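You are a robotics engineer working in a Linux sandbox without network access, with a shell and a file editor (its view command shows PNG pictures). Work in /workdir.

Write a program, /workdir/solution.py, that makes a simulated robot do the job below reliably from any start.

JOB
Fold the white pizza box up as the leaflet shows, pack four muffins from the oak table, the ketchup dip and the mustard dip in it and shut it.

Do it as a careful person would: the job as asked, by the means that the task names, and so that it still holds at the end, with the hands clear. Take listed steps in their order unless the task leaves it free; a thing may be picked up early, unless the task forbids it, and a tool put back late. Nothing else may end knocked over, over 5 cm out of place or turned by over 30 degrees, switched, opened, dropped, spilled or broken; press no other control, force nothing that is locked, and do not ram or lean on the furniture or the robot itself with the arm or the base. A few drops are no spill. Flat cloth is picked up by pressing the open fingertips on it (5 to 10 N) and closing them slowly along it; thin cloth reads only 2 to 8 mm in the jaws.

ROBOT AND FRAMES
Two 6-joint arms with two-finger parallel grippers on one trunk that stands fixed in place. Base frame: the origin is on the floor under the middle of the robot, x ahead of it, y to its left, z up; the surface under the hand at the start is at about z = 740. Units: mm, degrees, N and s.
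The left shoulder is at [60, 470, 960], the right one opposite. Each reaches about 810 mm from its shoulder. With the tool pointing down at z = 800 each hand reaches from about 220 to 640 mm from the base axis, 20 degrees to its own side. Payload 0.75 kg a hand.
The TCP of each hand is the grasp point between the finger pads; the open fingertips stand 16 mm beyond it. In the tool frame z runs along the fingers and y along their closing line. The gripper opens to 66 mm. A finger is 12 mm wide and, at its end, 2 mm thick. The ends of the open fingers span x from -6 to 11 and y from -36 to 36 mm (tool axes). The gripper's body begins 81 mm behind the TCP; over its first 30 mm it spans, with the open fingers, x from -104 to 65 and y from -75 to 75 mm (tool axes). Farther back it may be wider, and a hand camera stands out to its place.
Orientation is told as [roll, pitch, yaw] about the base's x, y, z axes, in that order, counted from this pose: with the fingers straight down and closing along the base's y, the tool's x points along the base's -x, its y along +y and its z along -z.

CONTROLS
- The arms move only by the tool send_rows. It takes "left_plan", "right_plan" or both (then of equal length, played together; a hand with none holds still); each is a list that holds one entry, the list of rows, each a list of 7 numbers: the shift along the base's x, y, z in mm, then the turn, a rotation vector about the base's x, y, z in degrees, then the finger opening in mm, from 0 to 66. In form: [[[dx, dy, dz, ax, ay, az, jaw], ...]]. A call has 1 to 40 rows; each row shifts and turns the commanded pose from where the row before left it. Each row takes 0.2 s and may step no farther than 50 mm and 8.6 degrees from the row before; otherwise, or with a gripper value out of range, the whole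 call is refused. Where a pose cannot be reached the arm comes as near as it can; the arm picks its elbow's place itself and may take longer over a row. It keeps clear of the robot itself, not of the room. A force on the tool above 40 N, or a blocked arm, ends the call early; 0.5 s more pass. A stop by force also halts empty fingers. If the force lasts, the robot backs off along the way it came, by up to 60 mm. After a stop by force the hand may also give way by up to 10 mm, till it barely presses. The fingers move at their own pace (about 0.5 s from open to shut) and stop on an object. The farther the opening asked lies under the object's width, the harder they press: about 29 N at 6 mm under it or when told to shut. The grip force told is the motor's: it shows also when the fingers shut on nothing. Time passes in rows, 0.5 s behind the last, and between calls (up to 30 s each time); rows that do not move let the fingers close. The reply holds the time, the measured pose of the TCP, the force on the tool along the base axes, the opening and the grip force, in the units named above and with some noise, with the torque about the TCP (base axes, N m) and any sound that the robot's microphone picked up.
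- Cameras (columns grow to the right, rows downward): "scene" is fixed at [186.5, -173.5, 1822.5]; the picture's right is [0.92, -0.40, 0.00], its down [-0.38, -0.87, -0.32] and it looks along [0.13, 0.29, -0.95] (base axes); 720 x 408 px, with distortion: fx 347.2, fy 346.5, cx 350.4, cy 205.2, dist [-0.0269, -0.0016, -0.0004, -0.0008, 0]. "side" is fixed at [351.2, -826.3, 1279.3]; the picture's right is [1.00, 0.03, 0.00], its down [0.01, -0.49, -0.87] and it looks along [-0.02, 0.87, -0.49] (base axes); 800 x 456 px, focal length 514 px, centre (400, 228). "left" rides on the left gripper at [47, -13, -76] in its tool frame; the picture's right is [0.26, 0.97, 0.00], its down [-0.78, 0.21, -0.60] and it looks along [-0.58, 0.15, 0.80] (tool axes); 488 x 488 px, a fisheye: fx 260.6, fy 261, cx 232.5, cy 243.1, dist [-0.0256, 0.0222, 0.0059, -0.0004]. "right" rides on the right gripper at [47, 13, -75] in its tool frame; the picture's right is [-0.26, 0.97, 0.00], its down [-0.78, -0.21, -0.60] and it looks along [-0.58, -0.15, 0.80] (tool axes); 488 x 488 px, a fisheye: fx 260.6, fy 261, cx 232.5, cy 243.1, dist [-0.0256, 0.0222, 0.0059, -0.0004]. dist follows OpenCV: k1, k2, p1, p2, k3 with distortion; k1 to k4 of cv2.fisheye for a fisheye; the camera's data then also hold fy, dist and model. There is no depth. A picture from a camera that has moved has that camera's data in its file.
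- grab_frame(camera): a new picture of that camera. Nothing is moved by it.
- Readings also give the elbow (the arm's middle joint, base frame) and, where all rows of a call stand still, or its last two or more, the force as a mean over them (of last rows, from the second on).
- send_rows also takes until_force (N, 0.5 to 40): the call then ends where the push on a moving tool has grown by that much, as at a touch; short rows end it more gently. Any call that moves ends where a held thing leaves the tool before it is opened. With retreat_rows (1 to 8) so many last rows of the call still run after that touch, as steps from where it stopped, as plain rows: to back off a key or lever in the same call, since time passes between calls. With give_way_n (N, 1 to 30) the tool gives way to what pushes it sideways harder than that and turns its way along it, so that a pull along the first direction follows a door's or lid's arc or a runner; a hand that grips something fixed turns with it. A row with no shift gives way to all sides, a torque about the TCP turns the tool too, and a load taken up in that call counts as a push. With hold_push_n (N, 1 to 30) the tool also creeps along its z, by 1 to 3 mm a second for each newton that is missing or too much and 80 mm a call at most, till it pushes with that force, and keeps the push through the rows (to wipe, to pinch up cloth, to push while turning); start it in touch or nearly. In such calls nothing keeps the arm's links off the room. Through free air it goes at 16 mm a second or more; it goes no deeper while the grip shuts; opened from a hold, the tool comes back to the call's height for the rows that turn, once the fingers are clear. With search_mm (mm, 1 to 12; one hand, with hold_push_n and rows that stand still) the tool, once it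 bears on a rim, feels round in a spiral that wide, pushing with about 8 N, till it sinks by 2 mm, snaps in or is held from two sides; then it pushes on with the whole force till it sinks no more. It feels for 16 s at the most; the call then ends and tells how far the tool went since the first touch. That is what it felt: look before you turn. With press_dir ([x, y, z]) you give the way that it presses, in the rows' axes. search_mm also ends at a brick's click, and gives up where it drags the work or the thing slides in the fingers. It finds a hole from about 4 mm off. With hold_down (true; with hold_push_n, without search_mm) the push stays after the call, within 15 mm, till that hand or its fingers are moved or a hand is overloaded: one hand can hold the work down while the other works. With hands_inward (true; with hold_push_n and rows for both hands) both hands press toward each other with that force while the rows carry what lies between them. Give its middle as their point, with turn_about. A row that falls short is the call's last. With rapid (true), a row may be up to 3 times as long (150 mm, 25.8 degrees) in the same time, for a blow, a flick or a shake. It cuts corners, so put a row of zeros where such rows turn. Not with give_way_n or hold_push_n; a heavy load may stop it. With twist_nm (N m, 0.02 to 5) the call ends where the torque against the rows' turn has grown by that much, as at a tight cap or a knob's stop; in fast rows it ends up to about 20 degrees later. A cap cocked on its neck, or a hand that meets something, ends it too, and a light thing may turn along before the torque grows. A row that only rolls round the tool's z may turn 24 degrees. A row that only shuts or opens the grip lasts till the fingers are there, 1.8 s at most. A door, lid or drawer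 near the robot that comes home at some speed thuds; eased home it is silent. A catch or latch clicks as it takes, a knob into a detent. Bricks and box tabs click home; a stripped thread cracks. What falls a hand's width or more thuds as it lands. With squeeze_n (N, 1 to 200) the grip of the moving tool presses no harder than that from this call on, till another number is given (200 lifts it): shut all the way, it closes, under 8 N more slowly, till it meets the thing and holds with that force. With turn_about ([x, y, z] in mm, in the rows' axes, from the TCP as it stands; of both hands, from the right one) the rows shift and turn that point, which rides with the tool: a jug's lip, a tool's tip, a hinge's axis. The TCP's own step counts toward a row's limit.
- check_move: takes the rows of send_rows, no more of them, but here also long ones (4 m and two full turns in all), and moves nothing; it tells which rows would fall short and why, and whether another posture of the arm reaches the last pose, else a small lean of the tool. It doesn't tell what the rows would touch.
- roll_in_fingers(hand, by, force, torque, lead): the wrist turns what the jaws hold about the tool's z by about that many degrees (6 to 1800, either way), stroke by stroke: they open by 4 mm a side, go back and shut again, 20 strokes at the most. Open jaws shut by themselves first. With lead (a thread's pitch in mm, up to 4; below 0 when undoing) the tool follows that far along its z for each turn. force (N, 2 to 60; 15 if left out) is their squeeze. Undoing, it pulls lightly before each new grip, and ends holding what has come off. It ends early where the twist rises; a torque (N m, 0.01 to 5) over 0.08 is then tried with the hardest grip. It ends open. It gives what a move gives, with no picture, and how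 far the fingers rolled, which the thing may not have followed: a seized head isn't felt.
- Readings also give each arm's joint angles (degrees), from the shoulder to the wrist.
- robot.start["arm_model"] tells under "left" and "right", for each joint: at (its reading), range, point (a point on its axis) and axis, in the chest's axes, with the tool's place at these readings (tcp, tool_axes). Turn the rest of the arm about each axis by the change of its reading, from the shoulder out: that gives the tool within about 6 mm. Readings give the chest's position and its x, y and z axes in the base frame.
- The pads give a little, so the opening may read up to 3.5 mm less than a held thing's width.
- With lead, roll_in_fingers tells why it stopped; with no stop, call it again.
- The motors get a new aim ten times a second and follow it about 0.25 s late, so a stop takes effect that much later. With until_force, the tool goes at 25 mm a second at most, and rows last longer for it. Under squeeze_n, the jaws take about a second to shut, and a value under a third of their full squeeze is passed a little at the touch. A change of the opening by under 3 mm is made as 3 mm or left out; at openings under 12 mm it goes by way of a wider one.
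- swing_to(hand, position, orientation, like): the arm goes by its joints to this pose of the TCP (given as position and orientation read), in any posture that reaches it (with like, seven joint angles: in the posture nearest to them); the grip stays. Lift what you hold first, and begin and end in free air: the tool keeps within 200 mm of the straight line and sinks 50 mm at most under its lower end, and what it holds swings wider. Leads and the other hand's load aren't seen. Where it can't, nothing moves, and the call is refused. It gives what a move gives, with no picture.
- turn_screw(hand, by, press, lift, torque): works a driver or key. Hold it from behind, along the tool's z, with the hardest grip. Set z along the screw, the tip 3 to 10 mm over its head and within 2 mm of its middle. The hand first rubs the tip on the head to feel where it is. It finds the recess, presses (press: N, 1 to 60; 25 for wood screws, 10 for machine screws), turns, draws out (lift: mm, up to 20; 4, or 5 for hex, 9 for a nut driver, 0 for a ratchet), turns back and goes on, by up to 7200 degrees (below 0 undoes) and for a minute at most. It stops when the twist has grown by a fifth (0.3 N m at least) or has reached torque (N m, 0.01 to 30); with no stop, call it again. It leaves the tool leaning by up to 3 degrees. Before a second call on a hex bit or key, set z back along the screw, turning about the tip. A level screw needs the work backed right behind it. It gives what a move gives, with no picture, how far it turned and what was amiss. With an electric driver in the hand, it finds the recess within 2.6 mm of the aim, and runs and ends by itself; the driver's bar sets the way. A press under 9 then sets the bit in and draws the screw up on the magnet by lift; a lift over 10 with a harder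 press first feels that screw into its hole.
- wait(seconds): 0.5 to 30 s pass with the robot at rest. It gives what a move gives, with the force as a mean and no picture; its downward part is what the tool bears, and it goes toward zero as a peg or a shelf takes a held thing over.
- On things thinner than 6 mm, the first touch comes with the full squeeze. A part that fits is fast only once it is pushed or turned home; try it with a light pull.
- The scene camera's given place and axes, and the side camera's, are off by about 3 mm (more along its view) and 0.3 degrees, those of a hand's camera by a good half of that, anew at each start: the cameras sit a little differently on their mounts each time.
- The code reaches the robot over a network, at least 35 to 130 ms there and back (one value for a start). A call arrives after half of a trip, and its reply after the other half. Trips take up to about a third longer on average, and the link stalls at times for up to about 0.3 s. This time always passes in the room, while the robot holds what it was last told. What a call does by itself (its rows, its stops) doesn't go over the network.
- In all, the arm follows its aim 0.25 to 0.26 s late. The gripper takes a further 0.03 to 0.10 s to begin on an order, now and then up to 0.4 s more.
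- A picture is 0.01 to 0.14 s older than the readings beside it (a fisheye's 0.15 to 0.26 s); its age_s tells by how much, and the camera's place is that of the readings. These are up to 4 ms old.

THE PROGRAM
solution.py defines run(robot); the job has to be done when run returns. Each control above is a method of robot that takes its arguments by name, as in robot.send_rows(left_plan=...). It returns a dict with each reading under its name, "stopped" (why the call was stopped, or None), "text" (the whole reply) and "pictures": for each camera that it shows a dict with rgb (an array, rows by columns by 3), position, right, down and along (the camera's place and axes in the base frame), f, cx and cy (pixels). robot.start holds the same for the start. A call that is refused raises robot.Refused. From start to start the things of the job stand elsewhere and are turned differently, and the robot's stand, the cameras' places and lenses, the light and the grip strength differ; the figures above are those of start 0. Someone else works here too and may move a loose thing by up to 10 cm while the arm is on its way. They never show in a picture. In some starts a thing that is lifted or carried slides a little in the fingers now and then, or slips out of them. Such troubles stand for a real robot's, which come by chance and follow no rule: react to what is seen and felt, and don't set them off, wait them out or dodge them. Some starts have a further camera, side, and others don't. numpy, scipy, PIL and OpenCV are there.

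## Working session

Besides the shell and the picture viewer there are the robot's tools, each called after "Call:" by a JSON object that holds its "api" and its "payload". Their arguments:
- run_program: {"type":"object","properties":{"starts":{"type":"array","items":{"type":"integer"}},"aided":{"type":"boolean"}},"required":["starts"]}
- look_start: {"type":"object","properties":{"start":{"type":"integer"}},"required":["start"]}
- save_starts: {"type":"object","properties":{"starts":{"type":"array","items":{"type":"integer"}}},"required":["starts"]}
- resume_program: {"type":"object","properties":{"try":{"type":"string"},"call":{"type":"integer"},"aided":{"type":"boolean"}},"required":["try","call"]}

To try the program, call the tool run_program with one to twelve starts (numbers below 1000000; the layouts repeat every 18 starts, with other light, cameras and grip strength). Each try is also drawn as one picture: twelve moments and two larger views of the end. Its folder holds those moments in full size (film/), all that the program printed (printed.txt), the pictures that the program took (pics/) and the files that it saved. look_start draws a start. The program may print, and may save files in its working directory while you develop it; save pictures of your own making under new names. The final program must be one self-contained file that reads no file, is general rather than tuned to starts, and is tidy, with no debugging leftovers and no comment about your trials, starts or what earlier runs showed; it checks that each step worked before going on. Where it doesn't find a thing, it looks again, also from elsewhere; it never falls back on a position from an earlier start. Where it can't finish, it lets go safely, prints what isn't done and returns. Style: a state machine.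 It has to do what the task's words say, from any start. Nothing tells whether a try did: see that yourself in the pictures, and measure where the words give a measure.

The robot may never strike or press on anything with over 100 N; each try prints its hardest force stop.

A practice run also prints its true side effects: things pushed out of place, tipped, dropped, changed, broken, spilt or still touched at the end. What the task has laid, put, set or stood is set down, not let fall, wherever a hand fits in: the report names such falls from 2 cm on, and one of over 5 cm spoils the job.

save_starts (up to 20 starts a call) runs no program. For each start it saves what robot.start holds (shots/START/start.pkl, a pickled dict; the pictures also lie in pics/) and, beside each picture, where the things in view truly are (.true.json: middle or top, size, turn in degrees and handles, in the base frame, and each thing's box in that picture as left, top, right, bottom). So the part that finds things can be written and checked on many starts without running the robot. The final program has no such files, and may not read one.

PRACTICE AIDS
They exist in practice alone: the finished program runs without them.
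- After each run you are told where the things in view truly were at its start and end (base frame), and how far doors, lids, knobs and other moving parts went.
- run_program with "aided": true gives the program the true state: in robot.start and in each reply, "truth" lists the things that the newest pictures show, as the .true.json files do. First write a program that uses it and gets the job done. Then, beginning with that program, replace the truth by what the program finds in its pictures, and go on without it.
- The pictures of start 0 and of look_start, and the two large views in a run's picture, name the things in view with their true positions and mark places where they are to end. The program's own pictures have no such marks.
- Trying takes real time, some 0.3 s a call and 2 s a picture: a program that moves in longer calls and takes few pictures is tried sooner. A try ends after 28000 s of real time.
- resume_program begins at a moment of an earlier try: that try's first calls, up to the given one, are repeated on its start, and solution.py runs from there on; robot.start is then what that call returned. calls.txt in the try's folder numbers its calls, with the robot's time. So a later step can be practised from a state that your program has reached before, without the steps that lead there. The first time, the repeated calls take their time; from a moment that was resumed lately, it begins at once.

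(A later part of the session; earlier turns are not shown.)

Call:
{"api": "run_program", "payload": {"starts": [180000,180019,180038,180057,180076,180095,180114,180133,180152,180171,180190,180209]}}

```text
start 180000: the program ran to its end; ended at 1042 s after 459 calls; force stops 0; side effects: none; picture: runs/088_start180000/film.png
truly, at the start (base frame, mm): white pizza box middle [354.0, 143.0, 741.0], turned 165.0 degrees; muffin middle [364.0, 443.0, 756.0], turned 12.0 degrees; white pizza box inside top [353.0, 141.0, 743.0], turned 165.0 degrees; muffin middle [558.0, 417.0, 756.0], turned 88.0 degrees; muffin middle [282.0, 470.0, 756.0], turned -60.0 degrees; muffin middle [441.0, 409.0, 756.0], turned 64.0 degrees; ketchup dip middle [370.0, -350.0, 755.0], turned 75.0 degrees; mustard dip middle [498.0, -168.0, 755.0], turned -37.0 degrees; spindle middle [475.0, -780.0, 824.0], turned -90.0 degrees; spindle holder middle [475.0, -780.0, 754.0], turned -90.0 degrees; white pizza box right front ear middle [270.0, 292.0, 741.0], turned to -0.0 degrees (shut 90.0, open 0.0); ring burr middle [445.0, -870.0, 753.0], turned -90.0 degrees; white pizza box inner wall middle [404.0, 324.0, 741.0], turned to -0.0 degrees (shut 90.0, open 0.0); white pizza box wall top middle [395.0, 294.0, 741.0], turned to -0.0 degrees (shut 90.0, open 0.0); white pizza box front wall middle [387.0, 263.0, 741.0], turned to -0.0 degrees (shut 90.0, open 0.0); white pizza box right side middle [238.0, 174.0, 741.0], turned to 0.0 degrees (shut 90.0, open 0.0)
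truly, at the end (base frame, mm): white pizza box middle [381.0, 23.0, 741.0], turned -176.0 degrees; muffin middle [434.0, 61.0, 759.0], turned 99.0 degrees; white pizza box inside top [381.0, 21.0, 743.0], turned -176.0 degrees; muffin middle [379.0, 58.0, 759.0], turned 78.0 degrees; muffin middle [328.0, -14.0, 759.0], turned 21.0 degrees; muffin middle [324.0, 54.0, 759.0], turned -55.0 degrees; ketchup dip middle [384.0, -12.0, 758.0], turned 57.0 degrees; mustard dip middle [439.0, -7.0, 758.0], turned -68.0 degrees; spindle middle [475.0, -780.0, 824.0], turned -90.0 degrees; spindle holder middle [475.0, -780.0, 754.0], turned -90.0 degrees; ring burr middle [445.0, -870.0, 753.0], turned -90.0 degrees; sleeve middle [585.0, -795.0, 778.0], turned -90.0 degrees
truly, parts that move: white pizza box right front ear turns from 90 (shut) to 0 (open) degrees: -0 at the start, -11.4 to 149.3 on the way, 89.6 at the end; white pizza box inner wall turns from 90 (shut) to 0 (open) degrees: -0 at the start, -0 to 109.9 on the way, 90.2 at the end; white pizza box wall top turns from 90 (shut) to 0 (open) degrees: -0 at the start, -0 to 96.8 on the way, 89.1 at the end; white pizza box front wall turns from 90 (shut) to 0 (open) degrees: -0 at the start, -0.1 to 90.4 on the way, 89.5 at the end; white pizza box right side turns from 90 (shut) to 0 (open) degrees: 0 at the start, 0 to 145.4 on the way, 89.5 at the end; white pizza box lid flap turns from 90 (shut) to 0 (open) degrees: 0 at the start, -28.1 to 124.8 on the way, 86.6 at the end; white pizza box left side turns from 90 (shut) to 0 (open) degrees: 0 at the start, 0 to 147 on the way, 89.5 at the end; white pizza box left front ear turns from 90 (shut) to 0 (open) degrees: -0 at the start, -28.1 to 148.7 on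 the way, 89.6 at the end
The box is folded, packed and shut.

start 180019: the program ran to its end; ended at 986 s after 427 calls; force stops 0; side effects: none; picture: runs/088_start180019/film.png
truly, at the start (base frame, mm): white pizza box middle [326.0, -14.0, 741.0], turned 169.0 degrees; muffin middle [348.0, 310.0, 756.0], turned 7.0 degrees; white pizza box inside top [326.0, -15.0, 743.0], turned 169.0 degrees; muffin middle [493.0, 322.0, 756.0], turned 79.0 degrees; muffin middle [260.0, 289.0, 756.0], turned -43.0 degrees; muffin middle [420.0, 300.0, 756.0], turned 77.0 degrees; ketchup dip middle [595.0, -409.0, 755.0], turned -39.0 degrees; mustard dip middle [434.0, -567.0, 755.0], turned 48.0 degrees; white pizza box wall top middle [357.0, 140.0, 741.0], turned to -0.0 degrees (shut 90.0, open 0.0); white pizza box inner wall middle [363.0, 171.0, 741.0], turned to -0.0 degrees (shut 90.0, open 0.0); white pizza box front wall middle [351.0, 109.0, 741.0], turned to -0.0 degrees (shut 90.0, open 0.0); white pizza box right front ear middle [233.0, 130.0, 741.0], turned to -0.0 degrees (shut 90.0, open 0.0); white pizza box back wall middle [302.0, -137.0, 741.0], turned to -0.0 degrees (shut 90.0, open 0.0); white pizza box left back ear middle [420.0, -158.0, 741.0], turned to 0.0 degrees (shut 90.0, open 0.0); white pizza box left front ear middle [468.0, 83.0, 741.0], turned to -0.0 degrees (shut 90.0, open 0.0); white pizza box lid middle [278.0, -254.0, 741.0], turned to 0.0 degrees (shut 90.0, open 0.0)
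truly, at the end (base frame, mm): white pizza box middle [385.0, 24.0, 741.0], turned -178.0 degrees; muffin middle [439.0, 62.0, 759.0], turned 101.0 degrees; white pizza box inside top [385.0, 22.0, 743.0], turned -178.0 degrees; muffin middle [385.0, 60.0, 759.0], turned 104.0 degrees; muffin middle [334.0, -11.0, 759.0], turned 39.0 degrees; muffin middle [329.0, 57.0, 759.0], turned 3.0 degrees; ketchup dip middle [441.0, -8.0, 758.0], turned -43.0 degrees; mustard dip middle [387.0, -10.0, 758.0], turned 66.0 degrees
truly, parts that move: white pizza box wall top turns from 90 (shut) to 0 (open) degrees: -0 at the start, -0 to 96.8 on the way, 89.6 at the end; white pizza box inner wall turns from 90 (shut) to 0 (open) degrees: -0 at the start, -0 to 110.4 on the way, 89.7 at the end; white pizza box front wall turns from 90 (shut) to 0 (open) degrees: -0 at the start, -0.1 to 90.4 on the way, 89.5 at the end; white pizza box right front ear turns from 90 (shut) to 0 (open) degrees: -0 at the start, -19.2 to 149.3 on the way, 89.6 at the end; white pizza box back wall turns from 90 (shut) to 0 (open) degrees: -0 at the start, -3.3 to 90.4 on the way, 88.1 at the end; white pizza box left back ear turns from 90 (shut) to 0 (open) degrees: 0 at the start, -13 to 150.2 on the way, 89.5 at the end; white pizza box left front ear turns from 90 (shut) to 0 (open) degrees: -0 at the start, -27.9 to 147.5 on the way, 89.6 at the end; white pizza box lid turns from 90 (shut) to 0 (open) degrees: 0 at the start, -3.1 to 93.6 on the way, 93.6 at the end
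The box is folded, packed and shut.

start 180038: the program ran to its end; ended at 1053 s after 487 calls; force stops 1, the hardest at 40 N; side effects: none; picture: runs/088_start180038/film.png
truly, at the start (base frame, mm): white pizza box middle [343.0, 114.0, 741.0], turned -145.0 degrees; muffin middle [529.0, 298.0, 756.0], turned 81.0 degrees; white pizza box inside top [344.0, 113.0, 743.0], turned -145.0 degrees; muffin middle [357.0, 425.0, 756.0], turned 19.0 degrees; muffin middle [276.0, 454.0, 756.0], turned -16.0 degrees; muffin middle [530.0, 465.0, 756.0], turned 105.0 degrees; ketchup dip middle [343.0, -387.0, 755.0], turned -171.0 degrees; mustard dip middle [521.0, -446.0, 755.0], turned -43.0 degrees; white pizza box right back ear middle [314.0, -55.0, 741.0], turned to 0.0 degrees (shut 90.0, open 0.0); white pizza box back wall middle [414.0, 11.0, 741.0], turned to -0.0 degrees (shut 90.0, open 0.0); white pizza box right lid wing middle [395.0, -153.0, 741.0], turned to 0.0 degrees (shut 90.0, open 0.0); white pizza box right side middle [244.0, 46.0, 741.0], turned to 0.0 degrees (shut 90.0, open 0.0); white pizza box lid middle [483.0, -87.0, 741.0], turned to 0.0 degrees (shut 90.0, open 0.0); white pizza box left front ear middle [371.0, 283.0, 741.0], turned to -0.0 degrees (shut 90.0, open 0.0); white pizza box left back ear middle [511.0, 82.0, 741.0], turned to 0.0 degrees (shut 90.0, open 0.0); white pizza box inner wall middle [235.0, 269.0, 741.0], turned to -0.0 degrees (shut 90.0, open 0.0)
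truly, at the end (base frame, mm): white pizza box middle [382.0, 17.0, 741.0], turned -177.0 degrees; muffin middle [433.0, 55.0, 759.0], turned 105.0 degrees; white pizza box inside top [382.0, 15.0, 743.0], turned -177.0 degrees; muffin middle [380.0, 54.0, 759.0], turned 109.0 degrees; muffin middle [329.0, -18.0, 759.0], turned 32.0 degrees; muffin middle [325.0, 48.0, 759.0], turned -8.0 degrees; mustard dip middle [438.0, -15.0, 758.0], turned -43.0 degrees; spindle middle [475.0, -780.0, 824.0], turned -90.0 degrees; spindle holder middle [475.0, -780.0, 754.0], turned -90.0 degrees; ring burr middle [445.0, -870.0, 753.0], turned -90.0 degrees; sleeve middle [585.0, -795.0, 778.0], turned -90.0 degrees
truly, parts that move: white pizza box right back ear turns from 90 (shut) to 0 (open) degrees: 0 at the start, -30 to 149.2 on the way, 89.5 at the end; white pizza box back wall turns from 90 (shut) to 0 (open) degrees: -0 at the start, -1 to 90.4 on the way, 87.8 at the end; white pizza box right lid wing turns from 90 (shut) to 0 (open) degrees: 0 at the start, 0 to 147.3 on the way, 88.2 at the end; white pizza box right side turns from 90 (shut) to 0 (open) degrees: 0 at the start, 0 to 147.4 on the way, 89.5 at the end; white pizza box lid turns from 90 (shut) to 0 (open) degrees: 0 at the start, -3.6 to 93.5 on the way, 93.5 at the end; white pizza box left front ear turns from 90 (shut) to 0 (open) degrees: -0 at the start, -37 to 149.4 on the way, 89.6 at the end; white pizza box left back ear turns from 90 (shut) to 0 (open) degrees: 0 at the start, -18.1 to 149.2 on the way, 89.5 at the end; white pizza box inner wall turns from 90 (shut) to 0 (open) degrees: -0 at the start, -0 to 109.6 on the way, 89.1 at the end
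The box is folded, packed and shut.

start 180057: the program ran to its end; ended at 1038 s after 492 calls; force stops 1, the hardest at 40 N; side effects: none; picture: runs/088_start180057/film.png
truly, at the start (base frame, mm): white pizza box middle [397.0, -93.0, 741.0], turned 168.0 degrees; muffin middle [253.0, 158.0, 756.0], turned -21.0 degrees; white pizza box inside top [397.0, -94.0, 743.0], turned 168.0 degrees; muffin middle [251.0, 236.0, 756.0], turned -14.0 degrees; muffin middle [428.0, 232.0, 756.0], turned 82.0 degrees; muffin middle [563.0, 242.0, 756.0], turned 133.0 degrees; ketchup dip middle [576.0, -496.0, 755.0], turned 85.0 degrees; mustard dip middle [487.0, -502.0, 755.0], turned -18.0 degrees; white pizza box right front ear middle [305.0, 52.0, 741.0], turned to -0.0 degrees (shut 90.0, open 0.0); white pizza box inner wall middle [436.0, 92.0, 741.0], turned to -0.0 degrees (shut 90.0, open 0.0); white pizza box wall top middle [429.0, 61.0, 741.0], turned to -0.0 degrees (shut 90.0, open 0.0); white pizza box front wall middle [423.0, 30.0, 741.0], turned to -0.0 degrees (shut 90.0, open 0.0); white pizza box back wall middle [372.0, -215.0, 741.0], turned to -0.0 degrees (shut 90.0, open 0.0); white pizza box left back ear middle [490.0, -237.0, 741.0], turned to 0.0 degrees (shut 90.0, open 0.0); white pizza box left lid wing middle [454.0, -359.0, 741.0], turned to 0.0 degrees (shut 90.0, open 0.0); white pizza box lid middle [348.0, -333.0, 741.0], turned to 0.0 degrees (shut 90.0, open 0.0)
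truly, at the end (base frame, mm): white pizza box middle [385.0, 22.0, 741.0], turned -177.0 degrees; muffin middle [335.0, -13.0, 759.0], turned -51.0 degrees; white pizza box inside top [386.0, 20.0, 743.0], turned -177.0 degrees; muffin middle [386.0, 57.0, 759.0], turned 124.0 degrees; muffin middle [438.0, 58.0, 759.0], turned 161.0 degrees; muffin middle [334.0, 53.0, 759.0], turned 129.0 degrees; ketchup dip middle [441.0, -8.0, 758.0], turned 90.0 degrees; mustard dip middle [388.0, -10.0, 758.0], turned -10.0 degrees
truly, parts that move: white pizza box right front ear turns from 90 (shut) to 0 (open) degrees: -0 at the start, -16.1 to 148.7 on the way, 89.6 at the end; white pizza box inner wall turns from 90 (shut) to 0 (open) degrees: -0 at the start, -0 to 109.5 on the way, 87.6 at the end; white pizza box wall top turns from 90 (shut) to 0 (open) degrees: -0 at the start, -0 to 95.9 on the way, 91.7 at the end; white pizza box front wall turns from 90 (shut) to 0 (open) degrees: -0 at the start, -0.1 to 90.5 on the way, 89.5 at the end; white pizza box back wall turns from 90 (shut) to 0 (open) degrees: -0 at the start, -2.8 to 90.5 on the way, 87.8 at the end; white pizza box left back ear turns from 90 (shut) to 0 (open) degrees: 0 at the start, -12.8 to 149.3 on the way, 89.5 at the end; white pizza box left lid wing turns from 90 (shut) to 0 (open) degrees: 0 at the start, 0 to 145.4 on the way, 88.2 at the end; white pizza box lid turns from 90 (shut) to 0 (open) degrees: 0 at the start, -4.6 to 93.5 on the way, 93.5 at the end
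The box is folded, packed and shut.

start 180076: the program ran to its end; ended at 965 s after 431 calls; force stops 0; side effects: none; picture: runs/088_start180076/film.png
truly, at the start (base frame, mm): white pizza box middle [400.0, 115.0, 741.0], turned 175.0 degrees; muffin middle [606.0, 378.0, 756.0], turned 129.0 degrees; white pizza box inside top [400.0, 113.0, 743.0], turned 175.0 degrees; muffin middle [495.0, 370.0, 756.0], turned 60.0 degrees; muffin middle [330.0, 407.0, 756.0], turned -29.0 degrees; muffin middle [416.0, 418.0, 756.0], turned 14.0 degrees; ketchup dip middle [380.0, -469.0, 755.0], turned 65.0 degrees; mustard dip middle [643.0, -231.0, 755.0], turned -150.0 degrees; white pizza box inner wall middle [417.0, 303.0, 741.0], turned to -0.0 degrees (shut 90.0, open 0.0); white pizza box lid middle [379.0, -130.0, 741.0], turned to 0.0 degrees (shut 90.0, open 0.0); white pizza box back wall middle [389.0, -10.0, 741.0], turned to -0.0 degrees (shut 90.0, open 0.0); white pizza box wall top middle [414.0, 271.0, 741.0], turned to -0.0 degrees (shut 90.0, open 0.0); white pizza box right lid wing middle [270.0, -124.0, 741.0], turned to 0.0 degrees (shut 90.0, open 0.0); white pizza box right back ear middle [270.0, 3.0, 741.0], turned to 0.0 degrees (shut 90.0, open 0.0); white pizza box front wall middle [411.0, 240.0, 741.0], turned to -0.0 degrees (shut 90.0, open 0.0); white pizza box left lid wing middle [488.0, -143.0, 741.0], turned to 0.0 degrees (shut 90.0, open 0.0)
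truly, at the end (base frame, mm): white pizza box middle [376.0, 26.0, 741.0], turned -177.0 degrees; muffin middle [428.0, 64.0, 759.0], turned 142.0 degrees; white pizza box inside top [376.0, 24.0, 743.0], turned -177.0 degrees; muffin middle [375.0, 63.0, 759.0], turned 77.0 degrees; muffin middle [324.0, -8.0, 759.0], turned 24.0 degrees; muffin middle [322.0, 59.0, 759.0], turned -12.0 degrees; ketchup dip middle [376.0, -8.0, 758.0], turned 68.0 degrees; mustard dip middle [431.0, -4.0, 758.0], turned -169.0 degrees; spindle middle [525.0, -830.0, 824.0], turned -90.0 degrees; spindle holder middle [525.0, -830.0, 754.0], turned -90.0 degrees
truly, parts that move: white pizza box inner wall turns from 90 (shut) to 0 (open) degrees: -0 at the start, -0 to 109.5 on the way, 90.1 at the end; white pizza box lid turns from 90 (shut) to 0 (open) degrees: 0 at the start, -3.8 to 93.4 on the way, 93.4 at the end; white pizza box back wall turns from 90 (shut) to 0 (open) degrees: -0 at the start, -1.9 to 90.4 on the way, 87.8 at the end; white pizza box wall top turns from 90 (shut) to 0 (open) degrees: -0 at the start, -0 to 96.8 on the way, 89.2 at the end; white pizza box right lid wing turns from 90 (shut) to 0 (open) degrees: 0 at the start, 0 to 147.5 on the way, 88.2 at the end; white pizza box right back ear turns from 90 (shut) to 0 (open) degrees: 0 at the start, -27.9 to 149.5 on the way, 89.5 at the end; white pizza box front wall turns from 90 (shut) to 0 (open) degrees: -0 at the start, -0.1 to 90.4 on the way, 89.5 at the end; white pizza box left lid wing turns from 90 (shut) to 0 (open) degrees: 0 at the start, 0 to 147.5 on the way, 88.2 at the end
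The box is folded, packed and shut.

start 180095: the program ran to its end; ended at 1043 s after 472 calls; force stops 0; side effects: none; picture: runs/088_start180095/film.png
truly, at the start (base frame, mm): white pizza box middle [401.0, -60.0, 741.0], turned -178.0 degrees; muffin middle [404.0, 212.0, 756.0], turned 18.0 degrees; white pizza box inside top [401.0, -62.0, 743.0], turned -178.0 degrees; muffin middle [663.0, 143.0, 756.0], turned 95.0 degrees; muffin middle [322.0, 257.0, 756.0], turned -54.0 degrees; muffin middle [407.0, 297.0, 756.0], turned 29.0 degrees; ketchup dip middle [584.0, -420.0, 755.0], turned -91.0 degrees; mustard dip middle [389.0, -519.0, 755.0], turned -53.0 degrees; white pizza box wall top middle [395.0, 97.0, 741.0], turned to -0.0 degrees (shut 90.0, open 0.0); white pizza box front wall middle [396.0, 65.0, 741.0], turned to -0.0 degrees (shut 90.0, open 0.0); white pizza box inner wall middle [394.0, 128.0, 741.0], turned to -0.0 degrees (shut 90.0, open 0.0); white pizza box right front ear middle [276.0, 57.0, 741.0], turned to -0.0 degrees (shut 90.0, open 0.0); white pizza box right back ear middle [286.0, -188.0, 741.0], turned to 0.0 degrees (shut 90.0, open 0.0); white pizza box right side middle [281.0, -65.0, 741.0], turned to 0.0 degrees (shut 90.0, open 0.0); white pizza box back wall middle [406.0, -185.0, 741.0], turned to -0.0 degrees (shut 90.0, open 0.0); white pizza box left front ear middle [516.0, 67.0, 741.0], turned to -0.0 degrees (shut 90.0, open 0.0)
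truly, at the end (base frame, mm): white pizza box middle [375.0, 27.0, 741.0], turned -176.0 degrees; muffin middle [374.0, 62.0, 759.0], turned 60.0 degrees; white pizza box inside top [375.0, 25.0, 743.0], turned -176.0 degrees; muffin middle [318.0, 58.0, 759.0], turned -9.0 degrees; muffin middle [424.0, 66.0, 759.0], turned 136.0 degrees; muffin middle [323.0, -9.0, 759.0], turned 60.0 degrees; ketchup dip middle [430.0, -6.0, 758.0], turned -92.0 degrees; mustard dip middle [377.0, -9.0, 758.0], turned -42.0 degrees
truly, parts that move: white pizza box wall top turns from 90 (shut) to 0 (open) degrees: -0 at the start, -0 to 96.8 on the way, 89.1 at the end; white pizza box front wall turns from 90 (shut) to 0 (open) degrees: -0 at the start, -0.1 to 90.4 on the way, 89.5 at the end; white pizza box inner wall turns from 90 (shut) to 0 (open) degrees: -0 at the start, -0 to 109.3 on the way, 90.2 at the end; white pizza box right front ear turns from 90 (shut) to 0 (open) degrees: -0 at the start, -13.3 to 149 on the way, 89.6 at the end; white pizza box right back ear turns from 90 (shut) to 0 (open) degrees: 0 at the start, -27.9 to 148.7 on the way, 89.5 at the end; white pizza box right side turns from 90 (shut) to 0 (open) degrees: 0 at the start, 0 to 146.9 on the way, 89.6 at the end; white pizza box back wall turns from 90 (shut) to 0 (open) degrees: -0 at the start, -2.4 to 90.4 on the way, 87.9 at the end; white pizza box left front ear turns from 90 (shut) to 0 (open) degrees: -0 at the start, -29.5 to 149.4 on the way, 89.6 at the end
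The box is folded, packed and shut.

start 180114: the program ran to its end; ended at 999 s after 450 calls; force stops 0; side effects: none; picture: runs/088_start180114/film.png
truly, at the start (base frame, mm): white pizza box middle [452.0, -42.0, 741.0], turned -157.0 degrees; muffin middle [406.0, 318.0, 756.0], turned -16.0 degrees; white pizza box inside top [452.0, -43.0, 743.0], turned -157.0 degrees; muffin middle [320.0, 248.0, 756.0], turned -38.0 degrees; muffin middle [605.0, 174.0, 756.0], turned 95.0 degrees; muffin middle [491.0, 292.0, 756.0], turned 85.0 degrees; ketchup dip middle [466.0, -539.0, 755.0], turned 125.0 degrees; mustard dip middle [361.0, -521.0, 755.0], turned -153.0 degrees; white pizza box right back ear middle [389.0, -201.0, 741.0], turned to 0.0 degrees (shut 90.0, open 0.0); white pizza box inner wall middle [378.0, 132.0, 741.0], turned to -0.0 degrees (shut 90.0, open 0.0); white pizza box right lid wing middle [448.0, -314.0, 741.0], turned to 0.0 degrees (shut 90.0, open 0.0); white pizza box wall top middle [391.0, 103.0, 741.0], turned to -0.0 degrees (shut 90.0, open 0.0); white pizza box front wall middle [403.0, 74.0, 741.0], turned to -0.0 degrees (shut 90.0, open 0.0); white pizza box back wall middle [500.0, -157.0, 741.0], turned to -0.0 degrees (shut 90.0, open 0.0); white pizza box lid middle [547.0, -267.0, 741.0], turned to 0.0 degrees (shut 90.0, open 0.0); white pizza box left front ear middle [515.0, 118.0, 741.0], turned to -0.0 degrees (shut 90.0, open 0.0)
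truly, at the end (base frame, mm): white pizza box middle [384.0, 28.0, 741.0], turned -176.0 degrees; muffin middle [326.0, 60.0, 759.0], turned 7.0 degrees; white pizza box inside top [384.0, 26.0, 743.0], turned -176.0 degrees; muffin middle [436.0, 67.0, 759.0], turned 129.0 degrees; muffin middle [381.0, 65.0, 759.0], turned 121.0 degrees; muffin middle [334.0, -4.0, 759.0], turned 13.0 degrees; ketchup dip middle [440.0, -3.0, 758.0], turned 138.0 degrees; mustard dip middle [384.0, -6.0, 758.0], turned -140.0 degrees
truly, parts that move: white pizza box right back ear turns from 90 (shut) to 0 (open) degrees: 0 at the start, -26 to 149.3 on the way, 89.5 at the end; white pizza box inner wall turns from 90 (shut) to 0 (open) degrees: -0 at the start, -0 to 109.8 on the way, 89.8 at the end; white pizza box right lid wing turns from 90 (shut) to 0 (open) degrees: 0 at the start, 0 to 147.7 on the way, 88.2 at the end; white pizza box wall top turns from 90 (shut) to 0 (open) degrees: -0 at the start, -0 to 96 on the way, 89.5 at the end; white pizza box front wall turns from 90 (shut) to 0 (open) degrees: -0 at the start, -0.1 to 90.4 on the way, 89.5 at the end; white pizza box back wall turns from 90 (shut) to 0 (open) degrees: -0 at the start, -2.6 to 90.4 on the way, 87.8 at the end; white pizza box lid turns from 90 (shut) to 0 (open) degrees: 0 at the start, -4.2 to 93.3 on the way, 93.3 at the end; white pizza box left front ear turns from 90 (shut) to 0 (open) degrees: -0 at the start, -28.6 to 149 on the way, 89.6 at the end
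The box is folded, packed and shut.

start 180133: the program crashed; ended at 655 s after 317 calls; force stops 1, the hardest at 43 N; side effects: sale box is still touched; picture: runs/088_start180133/film.png
truly, at the start (base frame, mm): white pizza box middle [427.0, 12.0, 741.0], turned 170.0 degrees; muffin middle [497.0, 316.0, 756.0], turned 43.0 degrees; white pizza box inside top [426.0, 10.0, 743.0], turned 170.0 degrees; muffin middle [667.0, 250.0, 756.0], turned 84.0 degrees; muffin middle [414.0, 299.0, 756.0], turned -7.0 degrees; muffin middle [313.0, 298.0, 756.0], turned -37.0 degrees; ketchup dip middle [508.0, -447.0, 755.0], turned 77.0 degrees; mustard dip middle [554.0, -552.0, 755.0], turned 59.0 degrees; white pizza box right back ear middle [287.0, -88.0, 741.0], turned to 0.0 degrees (shut 90.0, open 0.0); white pizza box back wall middle [404.0, -112.0, 741.0], turned to -0.0 degrees (shut 90.0, open 0.0); white pizza box right side middle [308.0, 33.0, 741.0], turned to 0.0 degrees (shut 90.0, open 0.0); white pizza box right front ear middle [330.0, 153.0, 741.0], turned to -0.0 degrees (shut 90.0, open 0.0); white pizza box right lid wing middle [275.0, -214.0, 741.0], turned to 0.0 degrees (shut 90.0, open 0.0); white pizza box lid middle [383.0, -230.0, 741.0], turned to 0.0 degrees (shut 90.0, open 0.0); white pizza box front wall middle [449.0, 135.0, 741.0], turned to -0.0 degrees (shut 90.0, open 0.0); white pizza box left back ear middle [523.0, -130.0, 741.0], turned to 0.0 degrees (shut 90.0, open 0.0)
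truly, at the end (base frame, mm): white pizza box middle [402.0, 4.0, 741.0], turned -179.0 degrees; muffin middle [497.0, 316.0, 756.0], turned 43.0 degrees; white pizza box inside top [402.0, 2.0, 743.0], turned -179.0 degrees; muffin middle [667.0, 250.0, 756.0], turned 84.0 degrees; muffin middle [414.0, 299.0, 756.0], turned -7.0 degrees; muffin middle [313.0, 298.0, 756.0], turned -37.0 degrees; ketchup dip middle [508.0, -447.0, 755.0], turned 77.0 degrees; mustard dip middle [554.0, -552.0, 755.0], turned 59.0 degrees; white pizza box back wall middle [403.0, -121.0, 741.0], turned to 0.1 degrees (shut 90.0, open 0.0); white pizza box left back ear middle [466.0, -89.0, 771.0], turned to 89.3 degrees (shut 90.0, open 0.0); white pizza box right back ear middle [340.0, -91.0, 771.0], turned to 88.5 degrees (shut 90.0, open 0.0); white pizza box wall top middle [401.0, 139.0, 788.0], turned to 33.1 degrees (shut 90.0, open 0.0); white pizza box left side middle [495.0, 5.0, 770.0], turned to 87.9 degrees (shut 90.0, open 0.0); white pizza box right side middle [310.0, 3.0, 770.0], turned to 88.4 degrees (shut 90.0, open 0.0); white pizza box inner wall middle [401.0, 115.0, 805.0], turned to 69.3 degrees (shut 90.0, open 0.0); white pizza box front wall middle [401.0, 120.0, 763.0], turned to 48.3 degrees (shut 90.0, open 0.0)
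truly, parts that move: white pizza box right back ear turns from 90 (shut) to 0 (open) degrees: 0 at the start, -31 to 149.2 on the way, 88.5 at the end; white pizza box back wall turns from 90 (shut) to 0 (open) degrees: -0 at the start, -2.3 to 0.8 on the way, 0.1 at the end; white pizza box right side turns from 90 (shut) to 0 (open) degrees: 0 at the start, 0 to 147.7 on the way, 88.4 at the end; white pizza box right front ear turns from 90 (shut) to 0 (open) degrees: -0 at the start, -31 to 149.1 on the way, 88.8 at the end; white pizza box right lid wing turns from 90 (shut) to 0 (open) degrees: 0 at the start, 0 to 0.3 on the way, 0.3 at the end; white pizza box lid turns from 90 (shut) to 0 (open) degrees: 0 at the start, -0.2 to 2.2 on the way, -0 at the end; white pizza box front wall turns from 90 (shut) to 0 (open) degrees: -0 at the start, -0.1 to 91 on the way, 48.3 at the end; white pizza box left back ear turns from 90 (shut) to 0 (open) degrees: 0 at the start, -13.2 to 150 on the way, 89.3 at the end
Traceback (most recent call last):
  File "solution.py", line 1647, in run
    Job(robot).run()
    ~~~~~~~~~~~~~~^^
  File "solution.py", line 1003, in run
    state = getattr(self, state.name.lower())()
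  File "solution.py", line 1352, in roll
    self.locate("front", *("rim", "inner") * creased, scan=np.arange(0, 64, 2))
                          ~~~~~~~~~~~~~~~~~^~~~~~~~~
TypeError: can't multiply sequence by non-int of type 'numpy.bool'

start 180152: the program ran to its end; ended at 1027 s after 493 calls; force stops 1, the hardest at 40 N; side effects: none; picture: runs/088_start180152/film.png
truly, at the start (base frame, mm): white pizza box middle [405.0, -1.0, 741.0], turned 140.0 degrees; muffin middle [349.0, 233.0, 756.0], turned 25.0 degrees; white pizza box inside top [404.0, -2.0, 743.0], turned 140.0 degrees; muffin middle [549.0, 245.0, 756.0], turned 92.0 degrees; muffin middle [445.0, 265.0, 756.0], turned 67.0 degrees; muffin middle [242.0, 238.0, 756.0], turned -39.0 degrees; ketchup dip middle [500.0, -440.0, 755.0], turned -43.0 degrees; mustard dip middle [482.0, -595.0, 755.0], turned -84.0 degrees; white pizza box right side middle [312.0, 76.0, 741.0], turned to 0.0 degrees (shut 90.0, open 0.0); white pizza box right front ear middle [391.0, 170.0, 741.0], turned to -0.0 degrees (shut 90.0, open 0.0); white pizza box front wall middle [485.0, 96.0, 741.0], turned to -0.0 degrees (shut 90.0, open 0.0); white pizza box wall top middle [505.0, 120.0, 741.0], turned to -0.0 degrees (shut 90.0, open 0.0); white pizza box right back ear middle [234.0, -19.0, 741.0], turned to 0.0 degrees (shut 90.0, open 0.0); white pizza box lid middle [249.0, -190.0, 741.0], turned to 0.0 degrees (shut 90.0, open 0.0); white pizza box back wall middle [325.0, -97.0, 741.0], turned to -0.0 degrees (shut 90.0, open 0.0); white pizza box inner wall middle [525.0, 144.0, 741.0], turned to -0.0 degrees (shut 90.0, open 0.0)
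truly, at the end (base frame, mm): white pizza box middle [379.0, 19.0, 741.0], turned -177.0 degrees; muffin middle [329.0, -16.0, 759.0], turned 68.0 degrees; white pizza box inside top [379.0, 17.0, 743.0], turned -177.0 degrees; muffin middle [376.0, 54.0, 759.0], turned 99.0 degrees; muffin middle [433.0, 57.0, 759.0], turned 120.0 degrees; muffin middle [323.0, 51.0, 759.0], turned -13.0 degrees; ketchup dip middle [434.0, -13.0, 758.0], turned -43.0 degrees; mustard dip middle [379.0, -15.0, 758.0], turned -65.0 degrees
truly, parts that move: white pizza box right side turns from 90 (shut) to 0 (open) degrees: 0 at the start, 0 to 146.7 on the way, 89.4 at the end; white pizza box right front ear turns from 90 (shut) to 0 (open) degrees: -0 at the start, -27.9 to 148.9 on the way, 89.6 at the end; white pizza box front wall turns from 90 (shut) to 0 (open) degrees: -0 at the start, -0.1 to 90.4 on the way, 89.5 at the end; white pizza box wall top turns from 90 (shut) to 0 (open) degrees: -0 at the start, -0 to 96.8 on the way, 89.1 at the end; white pizza box right back ear turns from 90 (shut) to 0 (open) degrees: 0 at the start, -27.9 to 149.2 on the way, 89.5 at the end; white pizza box lid turns from 90 (shut) to 0 (open) degrees: 0 at the start, -3.4 to 92.9 on the way, 92.9 at the end; white pizza box back wall turns from 90 (shut) to 0 (open) degrees: -0 at the start, -2.4 to 90.4 on the way, 88.3 at the end; white pizza box inner wall turns from 90 (shut) to 0 (open) degrees: -0 at the start, -0 to 110.1 on the way, 90.2 at the end
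The box is folded, packed and shut.

start 180171: the program ran to its end; ended at 999 s after 462 calls; force stops 0; side effects: none; picture: runs/088_start180171/film.png
truly, at the start (base frame, mm): white pizza box middle [429.0, 92.0, 741.0], turned 176.0 degrees; muffin middle [238.0, 367.0, 756.0], turned -42.0 degrees; white pizza box inside top [429.0, 90.0, 743.0], turned 176.0 degrees; muffin middle [571.0, 343.0, 756.0], turned 78.0 degrees; muffin middle [442.0, 392.0, 756.0], turned 61.0 degrees; muffin middle [368.0, 365.0, 756.0], turned 8.0 degrees; ketchup dip middle [501.0, -332.0, 755.0], turned -119.0 degrees; mustard dip middle [326.0, -380.0, 755.0], turned 131.0 degrees; white pizza box right back ear middle [301.0, -22.0, 741.0], turned to 0.0 degrees (shut 90.0, open 0.0); white pizza box back wall middle [421.0, -33.0, 741.0], turned to -0.0 degrees (shut 90.0, open 0.0); white pizza box inner wall middle [442.0, 280.0, 741.0], turned to -0.0 degrees (shut 90.0, open 0.0); white pizza box wall top middle [440.0, 249.0, 741.0], turned to -0.0 degrees (shut 90.0, open 0.0); white pizza box front wall middle [438.0, 217.0, 741.0], turned to -0.0 degrees (shut 90.0, open 0.0); white pizza box right lid wing middle [303.0, -149.0, 741.0], turned to 0.0 degrees (shut 90.0, open 0.0); white pizza box lid middle [412.0, -153.0, 741.0], turned to 0.0 degrees (shut 90.0, open 0.0); white pizza box right front ear middle [318.0, 223.0, 741.0], turned to -0.0 degrees (shut 90.0, open 0.0)
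truly, at the end (base frame, mm): white pizza box middle [382.0, 25.0, 741.0], turned -176.0 degrees; muffin middle [434.0, 63.0, 759.0], turned 96.0 degrees; white pizza box inside top [382.0, 23.0, 743.0], turned -176.0 degrees; muffin middle [379.0, 60.0, 759.0], turned 77.0 degrees; muffin middle [330.0, -10.0, 759.0], turned 31.0 degrees; muffin middle [326.0, 57.0, 759.0], turned -69.0 degrees; ketchup dip middle [437.0, -6.0, 758.0], turned -132.0 degrees; mustard dip middle [384.0, -10.0, 758.0], turned 116.0 degrees; spindle middle [475.0, -830.0, 824.0], turned -90.0 degrees; spindle holder middle [475.0, -830.0, 754.0], turned -90.0 degrees
truly, parts that move: white pizza box right back ear turns from 90 (shut) to 0 (open) degrees: 0 at the start, -27.9 to 149 on the way, 89.5 at the end; white pizza box back wall turns from 90 (shut) to 0 (open) degrees: -0 at the start, -2.6 to 90.4 on the way, 87.8 at the end; white pizza box inner wall turns from 90 (shut) to 0 (open) degrees: -0 at the start, -0 to 109.6 on the way, 90.2 at the end; white pizza box wall top turns from 90 (shut) to 0 (open) degrees: -0 at the start, -0 to 96.8 on the way, 89.1 at the end; white pizza box front wall turns from 90 (shut) to 0 (open) degrees: -0 at the start, -0.1 to 90.4 on the way, 89.5 at the end; white pizza box right lid wing turns from 90 (shut) to 0 (open) degrees: 0 at the start, -0.3 to 147.6 on the way, 88.2 at the end; white pizza box lid turns from 90 (shut) to 0 (open) degrees: 0 at the start, -3.3 to 93.6 on the way, 93.5 at the end; white pizza box right front ear turns from 90 (shut) to 0 (open) degrees: -0 at the start, -13.2 to 148.9 on the way, 89.6 at the end
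The box is folded, packed and shut.

start 180190: the program ran to its end; ended at 1025 s after 445 calls; force stops 0; side effects: none; picture: runs/088_start180190/film.png
truly, at the start (base frame, mm): white pizza box middle [347.0, 45.0, 741.0], turned -151.0 degrees; muffin middle [393.0, 314.0, 756.0], turned 35.0 degrees; white pizza box inside top [348.0, 44.0, 743.0], turned -151.0 degrees; muffin middle [618.0, 333.0, 756.0], turned 116.0 degrees; muffin middle [364.0, 424.0, 756.0], turned 2.0 degrees; muffin middle [268.0, 350.0, 756.0], turned -39.0 degrees; ketchup dip middle [316.0, -349.0, 755.0], turned 68.0 degrees; mustard dip middle [390.0, -469.0, 755.0], turned -54.0 degrees; white pizza box left front ear middle [391.0, 211.0, 742.0], turned to -0.0 degrees (shut 90.0, open 0.0); white pizza box left side middle [451.0, 105.0, 741.0], turned to 0.0 degrees (shut 90.0, open 0.0); white pizza box wall top middle [269.0, 182.0, 742.0], turned to -0.0 degrees (shut 90.0, open 0.0); white pizza box right back ear middle [303.0, -120.0, 742.0], turned to 0.0 degrees (shut 90.0, open 0.0); white pizza box inner wall middle [254.0, 209.0, 742.0], turned to 0.0 degrees (shut 90.0, open 0.0); white pizza box front wall middle [285.0, 154.0, 742.0], turned to 0.0 degrees (shut 90.0, open 0.0); white pizza box right side middle [242.0, -14.0, 742.0], turned to 0.0 degrees (shut 90.0, open 0.0); white pizza box back wall middle [408.0, -64.0, 741.0], turned to 0.0 degrees (shut 90.0, open 0.0)
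truly, at the end (base frame, mm): white pizza box middle [384.0, 29.0, 741.0], turned -177.0 degrees; muffin middle [437.0, 69.0, 759.0], turned 133.0 degrees; white pizza box inside top [384.0, 27.0, 743.0], turned -177.0 degrees; muffin middle [384.0, 66.0, 759.0], turned 63.0 degrees; muffin middle [332.0, -6.0, 759.0], turned 14.0 degrees; muffin middle [328.0, 63.0, 759.0], turned -7.0 degrees; ketchup dip middle [385.0, -4.0, 758.0], turned 46.0 degrees; mustard dip middle [439.0, -4.0, 758.0], turned -51.0 degrees; spindle middle [475.0, -830.0, 824.0], turned -90.0 degrees; spindle holder middle [475.0, -830.0, 754.0], turned -90.0 degrees
truly, parts that move: white pizza box left front ear turns from 90 (shut) to 0 (open) degrees: -0 at the start, -27.9 to 148.8 on the way, 89.6 at the end; white pizza box left side turns from 90 (shut) to 0 (open) degrees: 0 at the start, 0 to 146.9 on the way, 89.5 at the end; white pizza box wall top turns from 90 (shut) to 0 (open) degrees: -0 at the start, -0 to 97 on the way, 87.8 at the end; white pizza box right back ear turns from 90 (shut) to 0 (open) degrees: 0 at the start, -27.9 to 149.1 on the way, 89.5 at the end; white pizza box inner wall turns from 90 (shut) to 0 (open) degrees: 0 at the start, 0 to 109.2 on the way, 91.4 at the end; white pizza box front wall turns from 90 (shut) to 0 (open) degrees: 0 at the start, -0.1 to 90.4 on the way, 89.5 at the end; white pizza box right side turns from 90 (shut) to 0 (open) degrees: 0 at the start, 0 to 146.8 on the way, 89.5 at the end; white pizza box back wall turns from 90 (shut) to 0 (open) degrees: 0 at the start, -2.5 to 90.4 on the way, 87.8 at the end
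The box is folded, packed and shut.

start 180209: the program ran to its end; ended at 189 s after 139 calls; force stops 0; side effects: none; picture: runs/088_start180209/film.png
truly, at the start (base frame, mm): white pizza box middle [459.0, -15.0, 741.0], turned -170.0 degrees; muffin middle [497.0, 273.0, 756.0], turned 61.0 degrees; white pizza box inside top [460.0, -17.0, 743.0], turned -170.0 degrees; muffin middle [684.0, 236.0, 756.0], turned 75.0 degrees; muffin middle [301.0, 244.0, 756.0], turned -57.0 degrees; muffin middle [381.0, 267.0, 756.0], turned 14.0 degrees; ketchup dip middle [300.0, -363.0, 755.0], turned 75.0 degrees; mustard dip middle [444.0, -500.0, 755.0], turned -125.0 degrees; white pizza box right back ear middle [363.0, -157.0, 741.0], turned to 0.0 degrees (shut 90.0, open 0.0); white pizza box back wall middle [481.0, -138.0, 741.0], turned to -0.0 degrees (shut 90.0, open 0.0); white pizza box inner wall middle [427.0, 171.0, 741.0], turned to -0.0 degrees (shut 90.0, open 0.0); white pizza box right side middle [341.0, -36.0, 741.0], turned to 0.0 degrees (shut 90.0, open 0.0); white pizza box wall top middle [432.0, 140.0, 741.0], turned to -0.0 degrees (shut 90.0, open 0.0); white pizza box right lid wing middle [395.0, -279.0, 741.0], turned to 0.0 degrees (shut 90.0, open 0.0); white pizza box front wall middle [438.0, 108.0, 741.0], turned to -0.0 degrees (shut 90.0, open 0.0); white pizza box lid middle [502.0, -257.0, 741.0], turned to 0.0 degrees (shut 90.0, open 0.0)
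truly, at the end (base frame, mm): white pizza box middle [459.0, -15.0, 741.0], turned -170.0 degrees; muffin middle [497.0, 273.0, 756.0], turned 61.0 degrees; white pizza box inside top [460.0, -17.0, 743.0], turned -170.0 degrees; muffin middle [684.0, 236.0, 756.0], turned 75.0 degrees; muffin middle [301.0, 244.0, 756.0], turned -57.0 degrees; muffin middle [381.0, 267.0, 756.0], turned 14.0 degrees; ketchup dip middle [300.0, -363.0, 755.0], turned 75.0 degrees; mustard dip middle [444.0, -500.0, 755.0], turned -125.0 degrees; white pizza box lid flap middle [523.0, -370.0, 741.0], turned to 0.0 degrees (shut 90.0, open 0.0); white pizza box right lid wing middle [395.0, -279.0, 741.0], turned to 0.0 degrees (shut 90.0, open 0.0); white pizza box lid middle [502.0, -257.0, 741.0], turned to 0.0 degrees (shut 90.0, open 0.0)
truly, parts that move: white pizza box right back ear turns from 90 (shut) to 0 (open) degrees: 0 at the start, 0 to 0 on the way, 0 at the end; white pizza box back wall turns from 90 (shut) to 0 (open) degrees: -0 at the start, -0 to -0 on the way, -0 at the end; white pizza box inner wall turns from 90 (shut) to 0 (open) degrees: -0 at the start, -0 to -0 on the way, -0 at the end; white pizza box right side turns from 90 (shut) to 0 (open) degrees: 0 at the start, 0 to 0 on the way, 0 at the end; white pizza box wall top turns from 90 (shut) to 0 (open) degrees: -0 at the start, -0 to -0 on the way, -0 at the end; white pizza box right lid wing turns from 90 (shut) to 0 (open) degrees: 0 at the start, 0 to 0 on the way, 0 at the end; white pizza box front wall turns from 90 (shut) to 0 (open) degrees: -0 at the start, -0 to -0 on the way, -0 at the end; white pizza box lid turns from 90 (shut) to 0 (open) degrees: 0 at the start, 0 to 0 on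 the way, 0 at the end
Could not find the muffins and the dips: not found: ketchup. Not done: fold up the far side, fold up the near side, fold in the back ears, fold in the front ears, fold up the front wall, roll the front wall over, press the tabs into their slots, fold up the back wall, fold in the lid's wings, fold in the lid's flap, pack the muffins and the dips, shut the lid.
```

```bash
cd /workdir; cat src2/d_items.py; python3 - <<'E'
import cv2,numpy as np,glob,os
def files(d): return sorted(glob.glob(f'/workdir/runs/088_start{d}/pics/*.png'),key=lambda f:int(os.path.basename(f).split('_')[0]))
ims=[]
a=files(180038); b=files(180209)
print([os.path.basename(f)[:-4] for f in b][4:32])
for f in [f for f in a if 'left' in f][-4:-3]+[f for f in b if 'scene' in f][3:4]+[f for f in b if 'right' in f][7:11]:
    im=cv2.imread(f)
    if 'scene' in f: im=im[0:408,200:608]
    im=cv2.resize(im,(488,488))
    cv2.putText(im,f.split('start')[1][:6]+os.path.basename(f),(3,14),0,0.5,(0,255,255),1); ims.append(im)
cv2.imwrite('/workdir/tmp/m.png',np.vstack([np.hstack(ims[i:i+3]) for i in (0,3)]))
E
```

```text
# ----------------------------------------------------- muffins and dip cups

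CELL = 2.0


def ring_means(image, inner, outer, sectors=1):
    """The mean of a map over each sector of a ring round every cell."""
    n = int(outer / CELL) + 1
    x, y = np.mgrid[-n:n + 1, -n:n + 1] * CELL
    ring = (np.hypot(x, y) >= inner) & (np.hypot(x, y) <= outer)
    sector = np.floor(atand(y, x) * sectors / 360) % sectors
    kernels = [(ring & (sector == k)).astype(np.float32) for k in range(sectors)]
    return np.array([cv2.filter2D(image, -1, k / k.sum()) for k in kernels])


def tints(rgb):
    """How yellow, how red and how pale each colour is."""
    total = rgb.sum(-1) + 15
    return (rgb[..., 1] - rgb[..., 2]) / total, (rgb[..., 0] - rgb[..., 1]) / total, (rgb[..., 2] + 5) / total


class Item(NamedTuple):
    kind: str
    point: np.ndarray


def apart(points, items):
    """How far points are from the nearest of these items."""
    return np.min([np.linalg.norm(points - other, axis=-1) for other in [vec(9999, 0)] + [i.point for i in items]], 0)


def find_items(view, low, high, ground=TABLE):
    """The muffins and dips that stand between two corners of the table, the plainest first."""
    xs, ys = np.arange(low[0] - 36, high[0] + 36, CELL), np.arange(low[1] - 36, high[1] + 36, CELL)
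    rgb, seen = view.plan(xs, ys, ground + 27)
    yellow, red, pale = tints(rgb)
    whole = ring_means(seen.astype(np.float32), 0, 26)[0] > 0.97
    crust = ring_means(yellow, 11, 19, 6)
    dome = np.sort(crust - ring_means(yellow, 28, 34, 6), 0)[1]
    dot = cv2.dilate(ring_means(red, 0, 4)[0], np.ones((7, 7))) - ring_means(red, 13, 20)[0]
    muffin = np.minimum(dome / 0.035, np.minimum(dot / 0.04, (crust.min(0) - 0.07) / 0.035)) + dome
    lid = ring_means(pale, 19, 24, 6)
    label = ring_means(pale, 0, 14, 3).max(0)
    bright = ring_means(rgb[..., 2], 19, 24, 6).min(0) / (ring_means(rgb[..., 2], 0, 14)[0] + 10)
    dip = np.minimum((lid.min(0) - label) / 0.05, bright / 1.3)
    score = np.maximum(muffin, dip) * whole
    found = []
    while score.max() > 1:
        i, j = np.unravel_index(score.argmax(), score.shape)
        kind = "muffin"
        if dip[i, j] > 1:
            patch = np.s_[max(i - 5, 0):i + 6, max(j - 5, 0):j + 6]
            kind = "mustard" if yellow[patch].mean() > 0.5 * red[patch].mean() else "ketchup"
        point = centre_item(view, kind, vec(xs[i], ys[j]), ground)
        if point is not None:
            found.append(Item(kind, point))
        score[max(i - 17, 0):i + 18, max(j - 17, 0):j + 18] = 0
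    return found


def centre_item(view, kind, point, ground):
    """Fit a circle to a muffin's dome or to a dip's label. Returns its middle, or None if it is no such circle."""
    radius, height = (23.5, 22.5) if kind == "muffin" else (17.0, 31.0)
    angles = np.arange(0, 360, 10.0)
    out = np.c_[cosd(angles), sind(angles)]
    for reach in (8, 4):
        r = np.arange(radius - reach - 2, radius + reach + 2.01, 0.5)
        xy = point + out[:, None] * r[:, None]
        rgb, seen = view.sample(view.project(np.dstack([xy, np.full(xy.shape[:2], ground + height)])))
        yellow, _, pale = tints(rgb)
        inside = yellow * np.sqrt(rgb[..., 0]) if kind == "muffin" else -pale
        fall = (inside[:, :-6] - inside[:, 6:]) * seen.all(1)[:, None]
        edge, x = r[3 + fall.argmax(1)], vec(0, 0, radius)
        ok = fall.max(1) > 0.25 * np.median(fall.max(1))
        x = robust_step(lambda c: (edge - out @ c[:2] - c[2]) * ok, x, 1.0, x, vec(10, 10, 2))
        point = point + x[:2]
    fits = ok & (np.abs(edge - out @ x[:2] - x[2]) < 2.5)
    return point if fits.mean() > 0.6 and abs(x[2] - radius) < 3.5 else None


# ---------------------------------------------------------------- the table

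class Table:
    """Where the scene camera shows the oak top, bare or under the box and the items."""

    def __init__(self, view, box, items):
        self.corner = vec(100, -800)
        xs, ys = np.arange(self.corner[0], 900, CELL), np.arange(self.corner[1], 800, CELL)
        rgb, seen = view.plan(xs, ys, TABLE)
        ahead = seen & (np.abs(xs[:, None] - 430) < 130) & (np.abs(ys) < 450)
        oak = np.median(rgb[ahead & (paleness(rgb) < np.percentile(paleness(rgb)[ahead], 50))], 0)
        top = seen & (np.linalg.norm(unit(rgb + 1) - unit(oak), axis=-1) < 0.09) & (rgb[..., 0] > 0.5 * oak[0])
        top = top.astype(np.uint8)
        for P in box.corners():
            outline = self.cell(P[:, :2])[:, ::-1].copy()
            cv2.fillPoly(top, [outline], 1)
            cv2.polylines(top, [outline], True, 1, int(16 / CELL))
        for item in items:
            cv2.circle(top, self.cell(item.point)[::-1].tolist(), int(45 / CELL), 1, -1)
        top = cv2.morphologyEx(top, cv2.MORPH_CLOSE, np.ones((5, 5), np.uint8))
        self.distance = cv2.distanceTransform(top, cv2.DIST_L2, 5) * CELL

    def cell(self, xy):
        return np.round((xy - self.corner) / CELL).astype(np.int32)

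    def room(self, xy):
        """How far these points are from the table's edges and from whatever else stands on it."""
        return self.distance[tuple(self.cell(xy).T)]
['003_scene', '005_left', '008_left', '011_left', '013_left', '016_left', '018_left', '022_right', '025_right', '028_right', '030_right', '033_right', '035_right', '038_scene', '041_scene', '043_right', '045_right', '048_right', '050_right', '052_right', '063_scene', '066_scene', '068_right', '070_right', '073_right', '075_right', '077_right', '088_scene']
```

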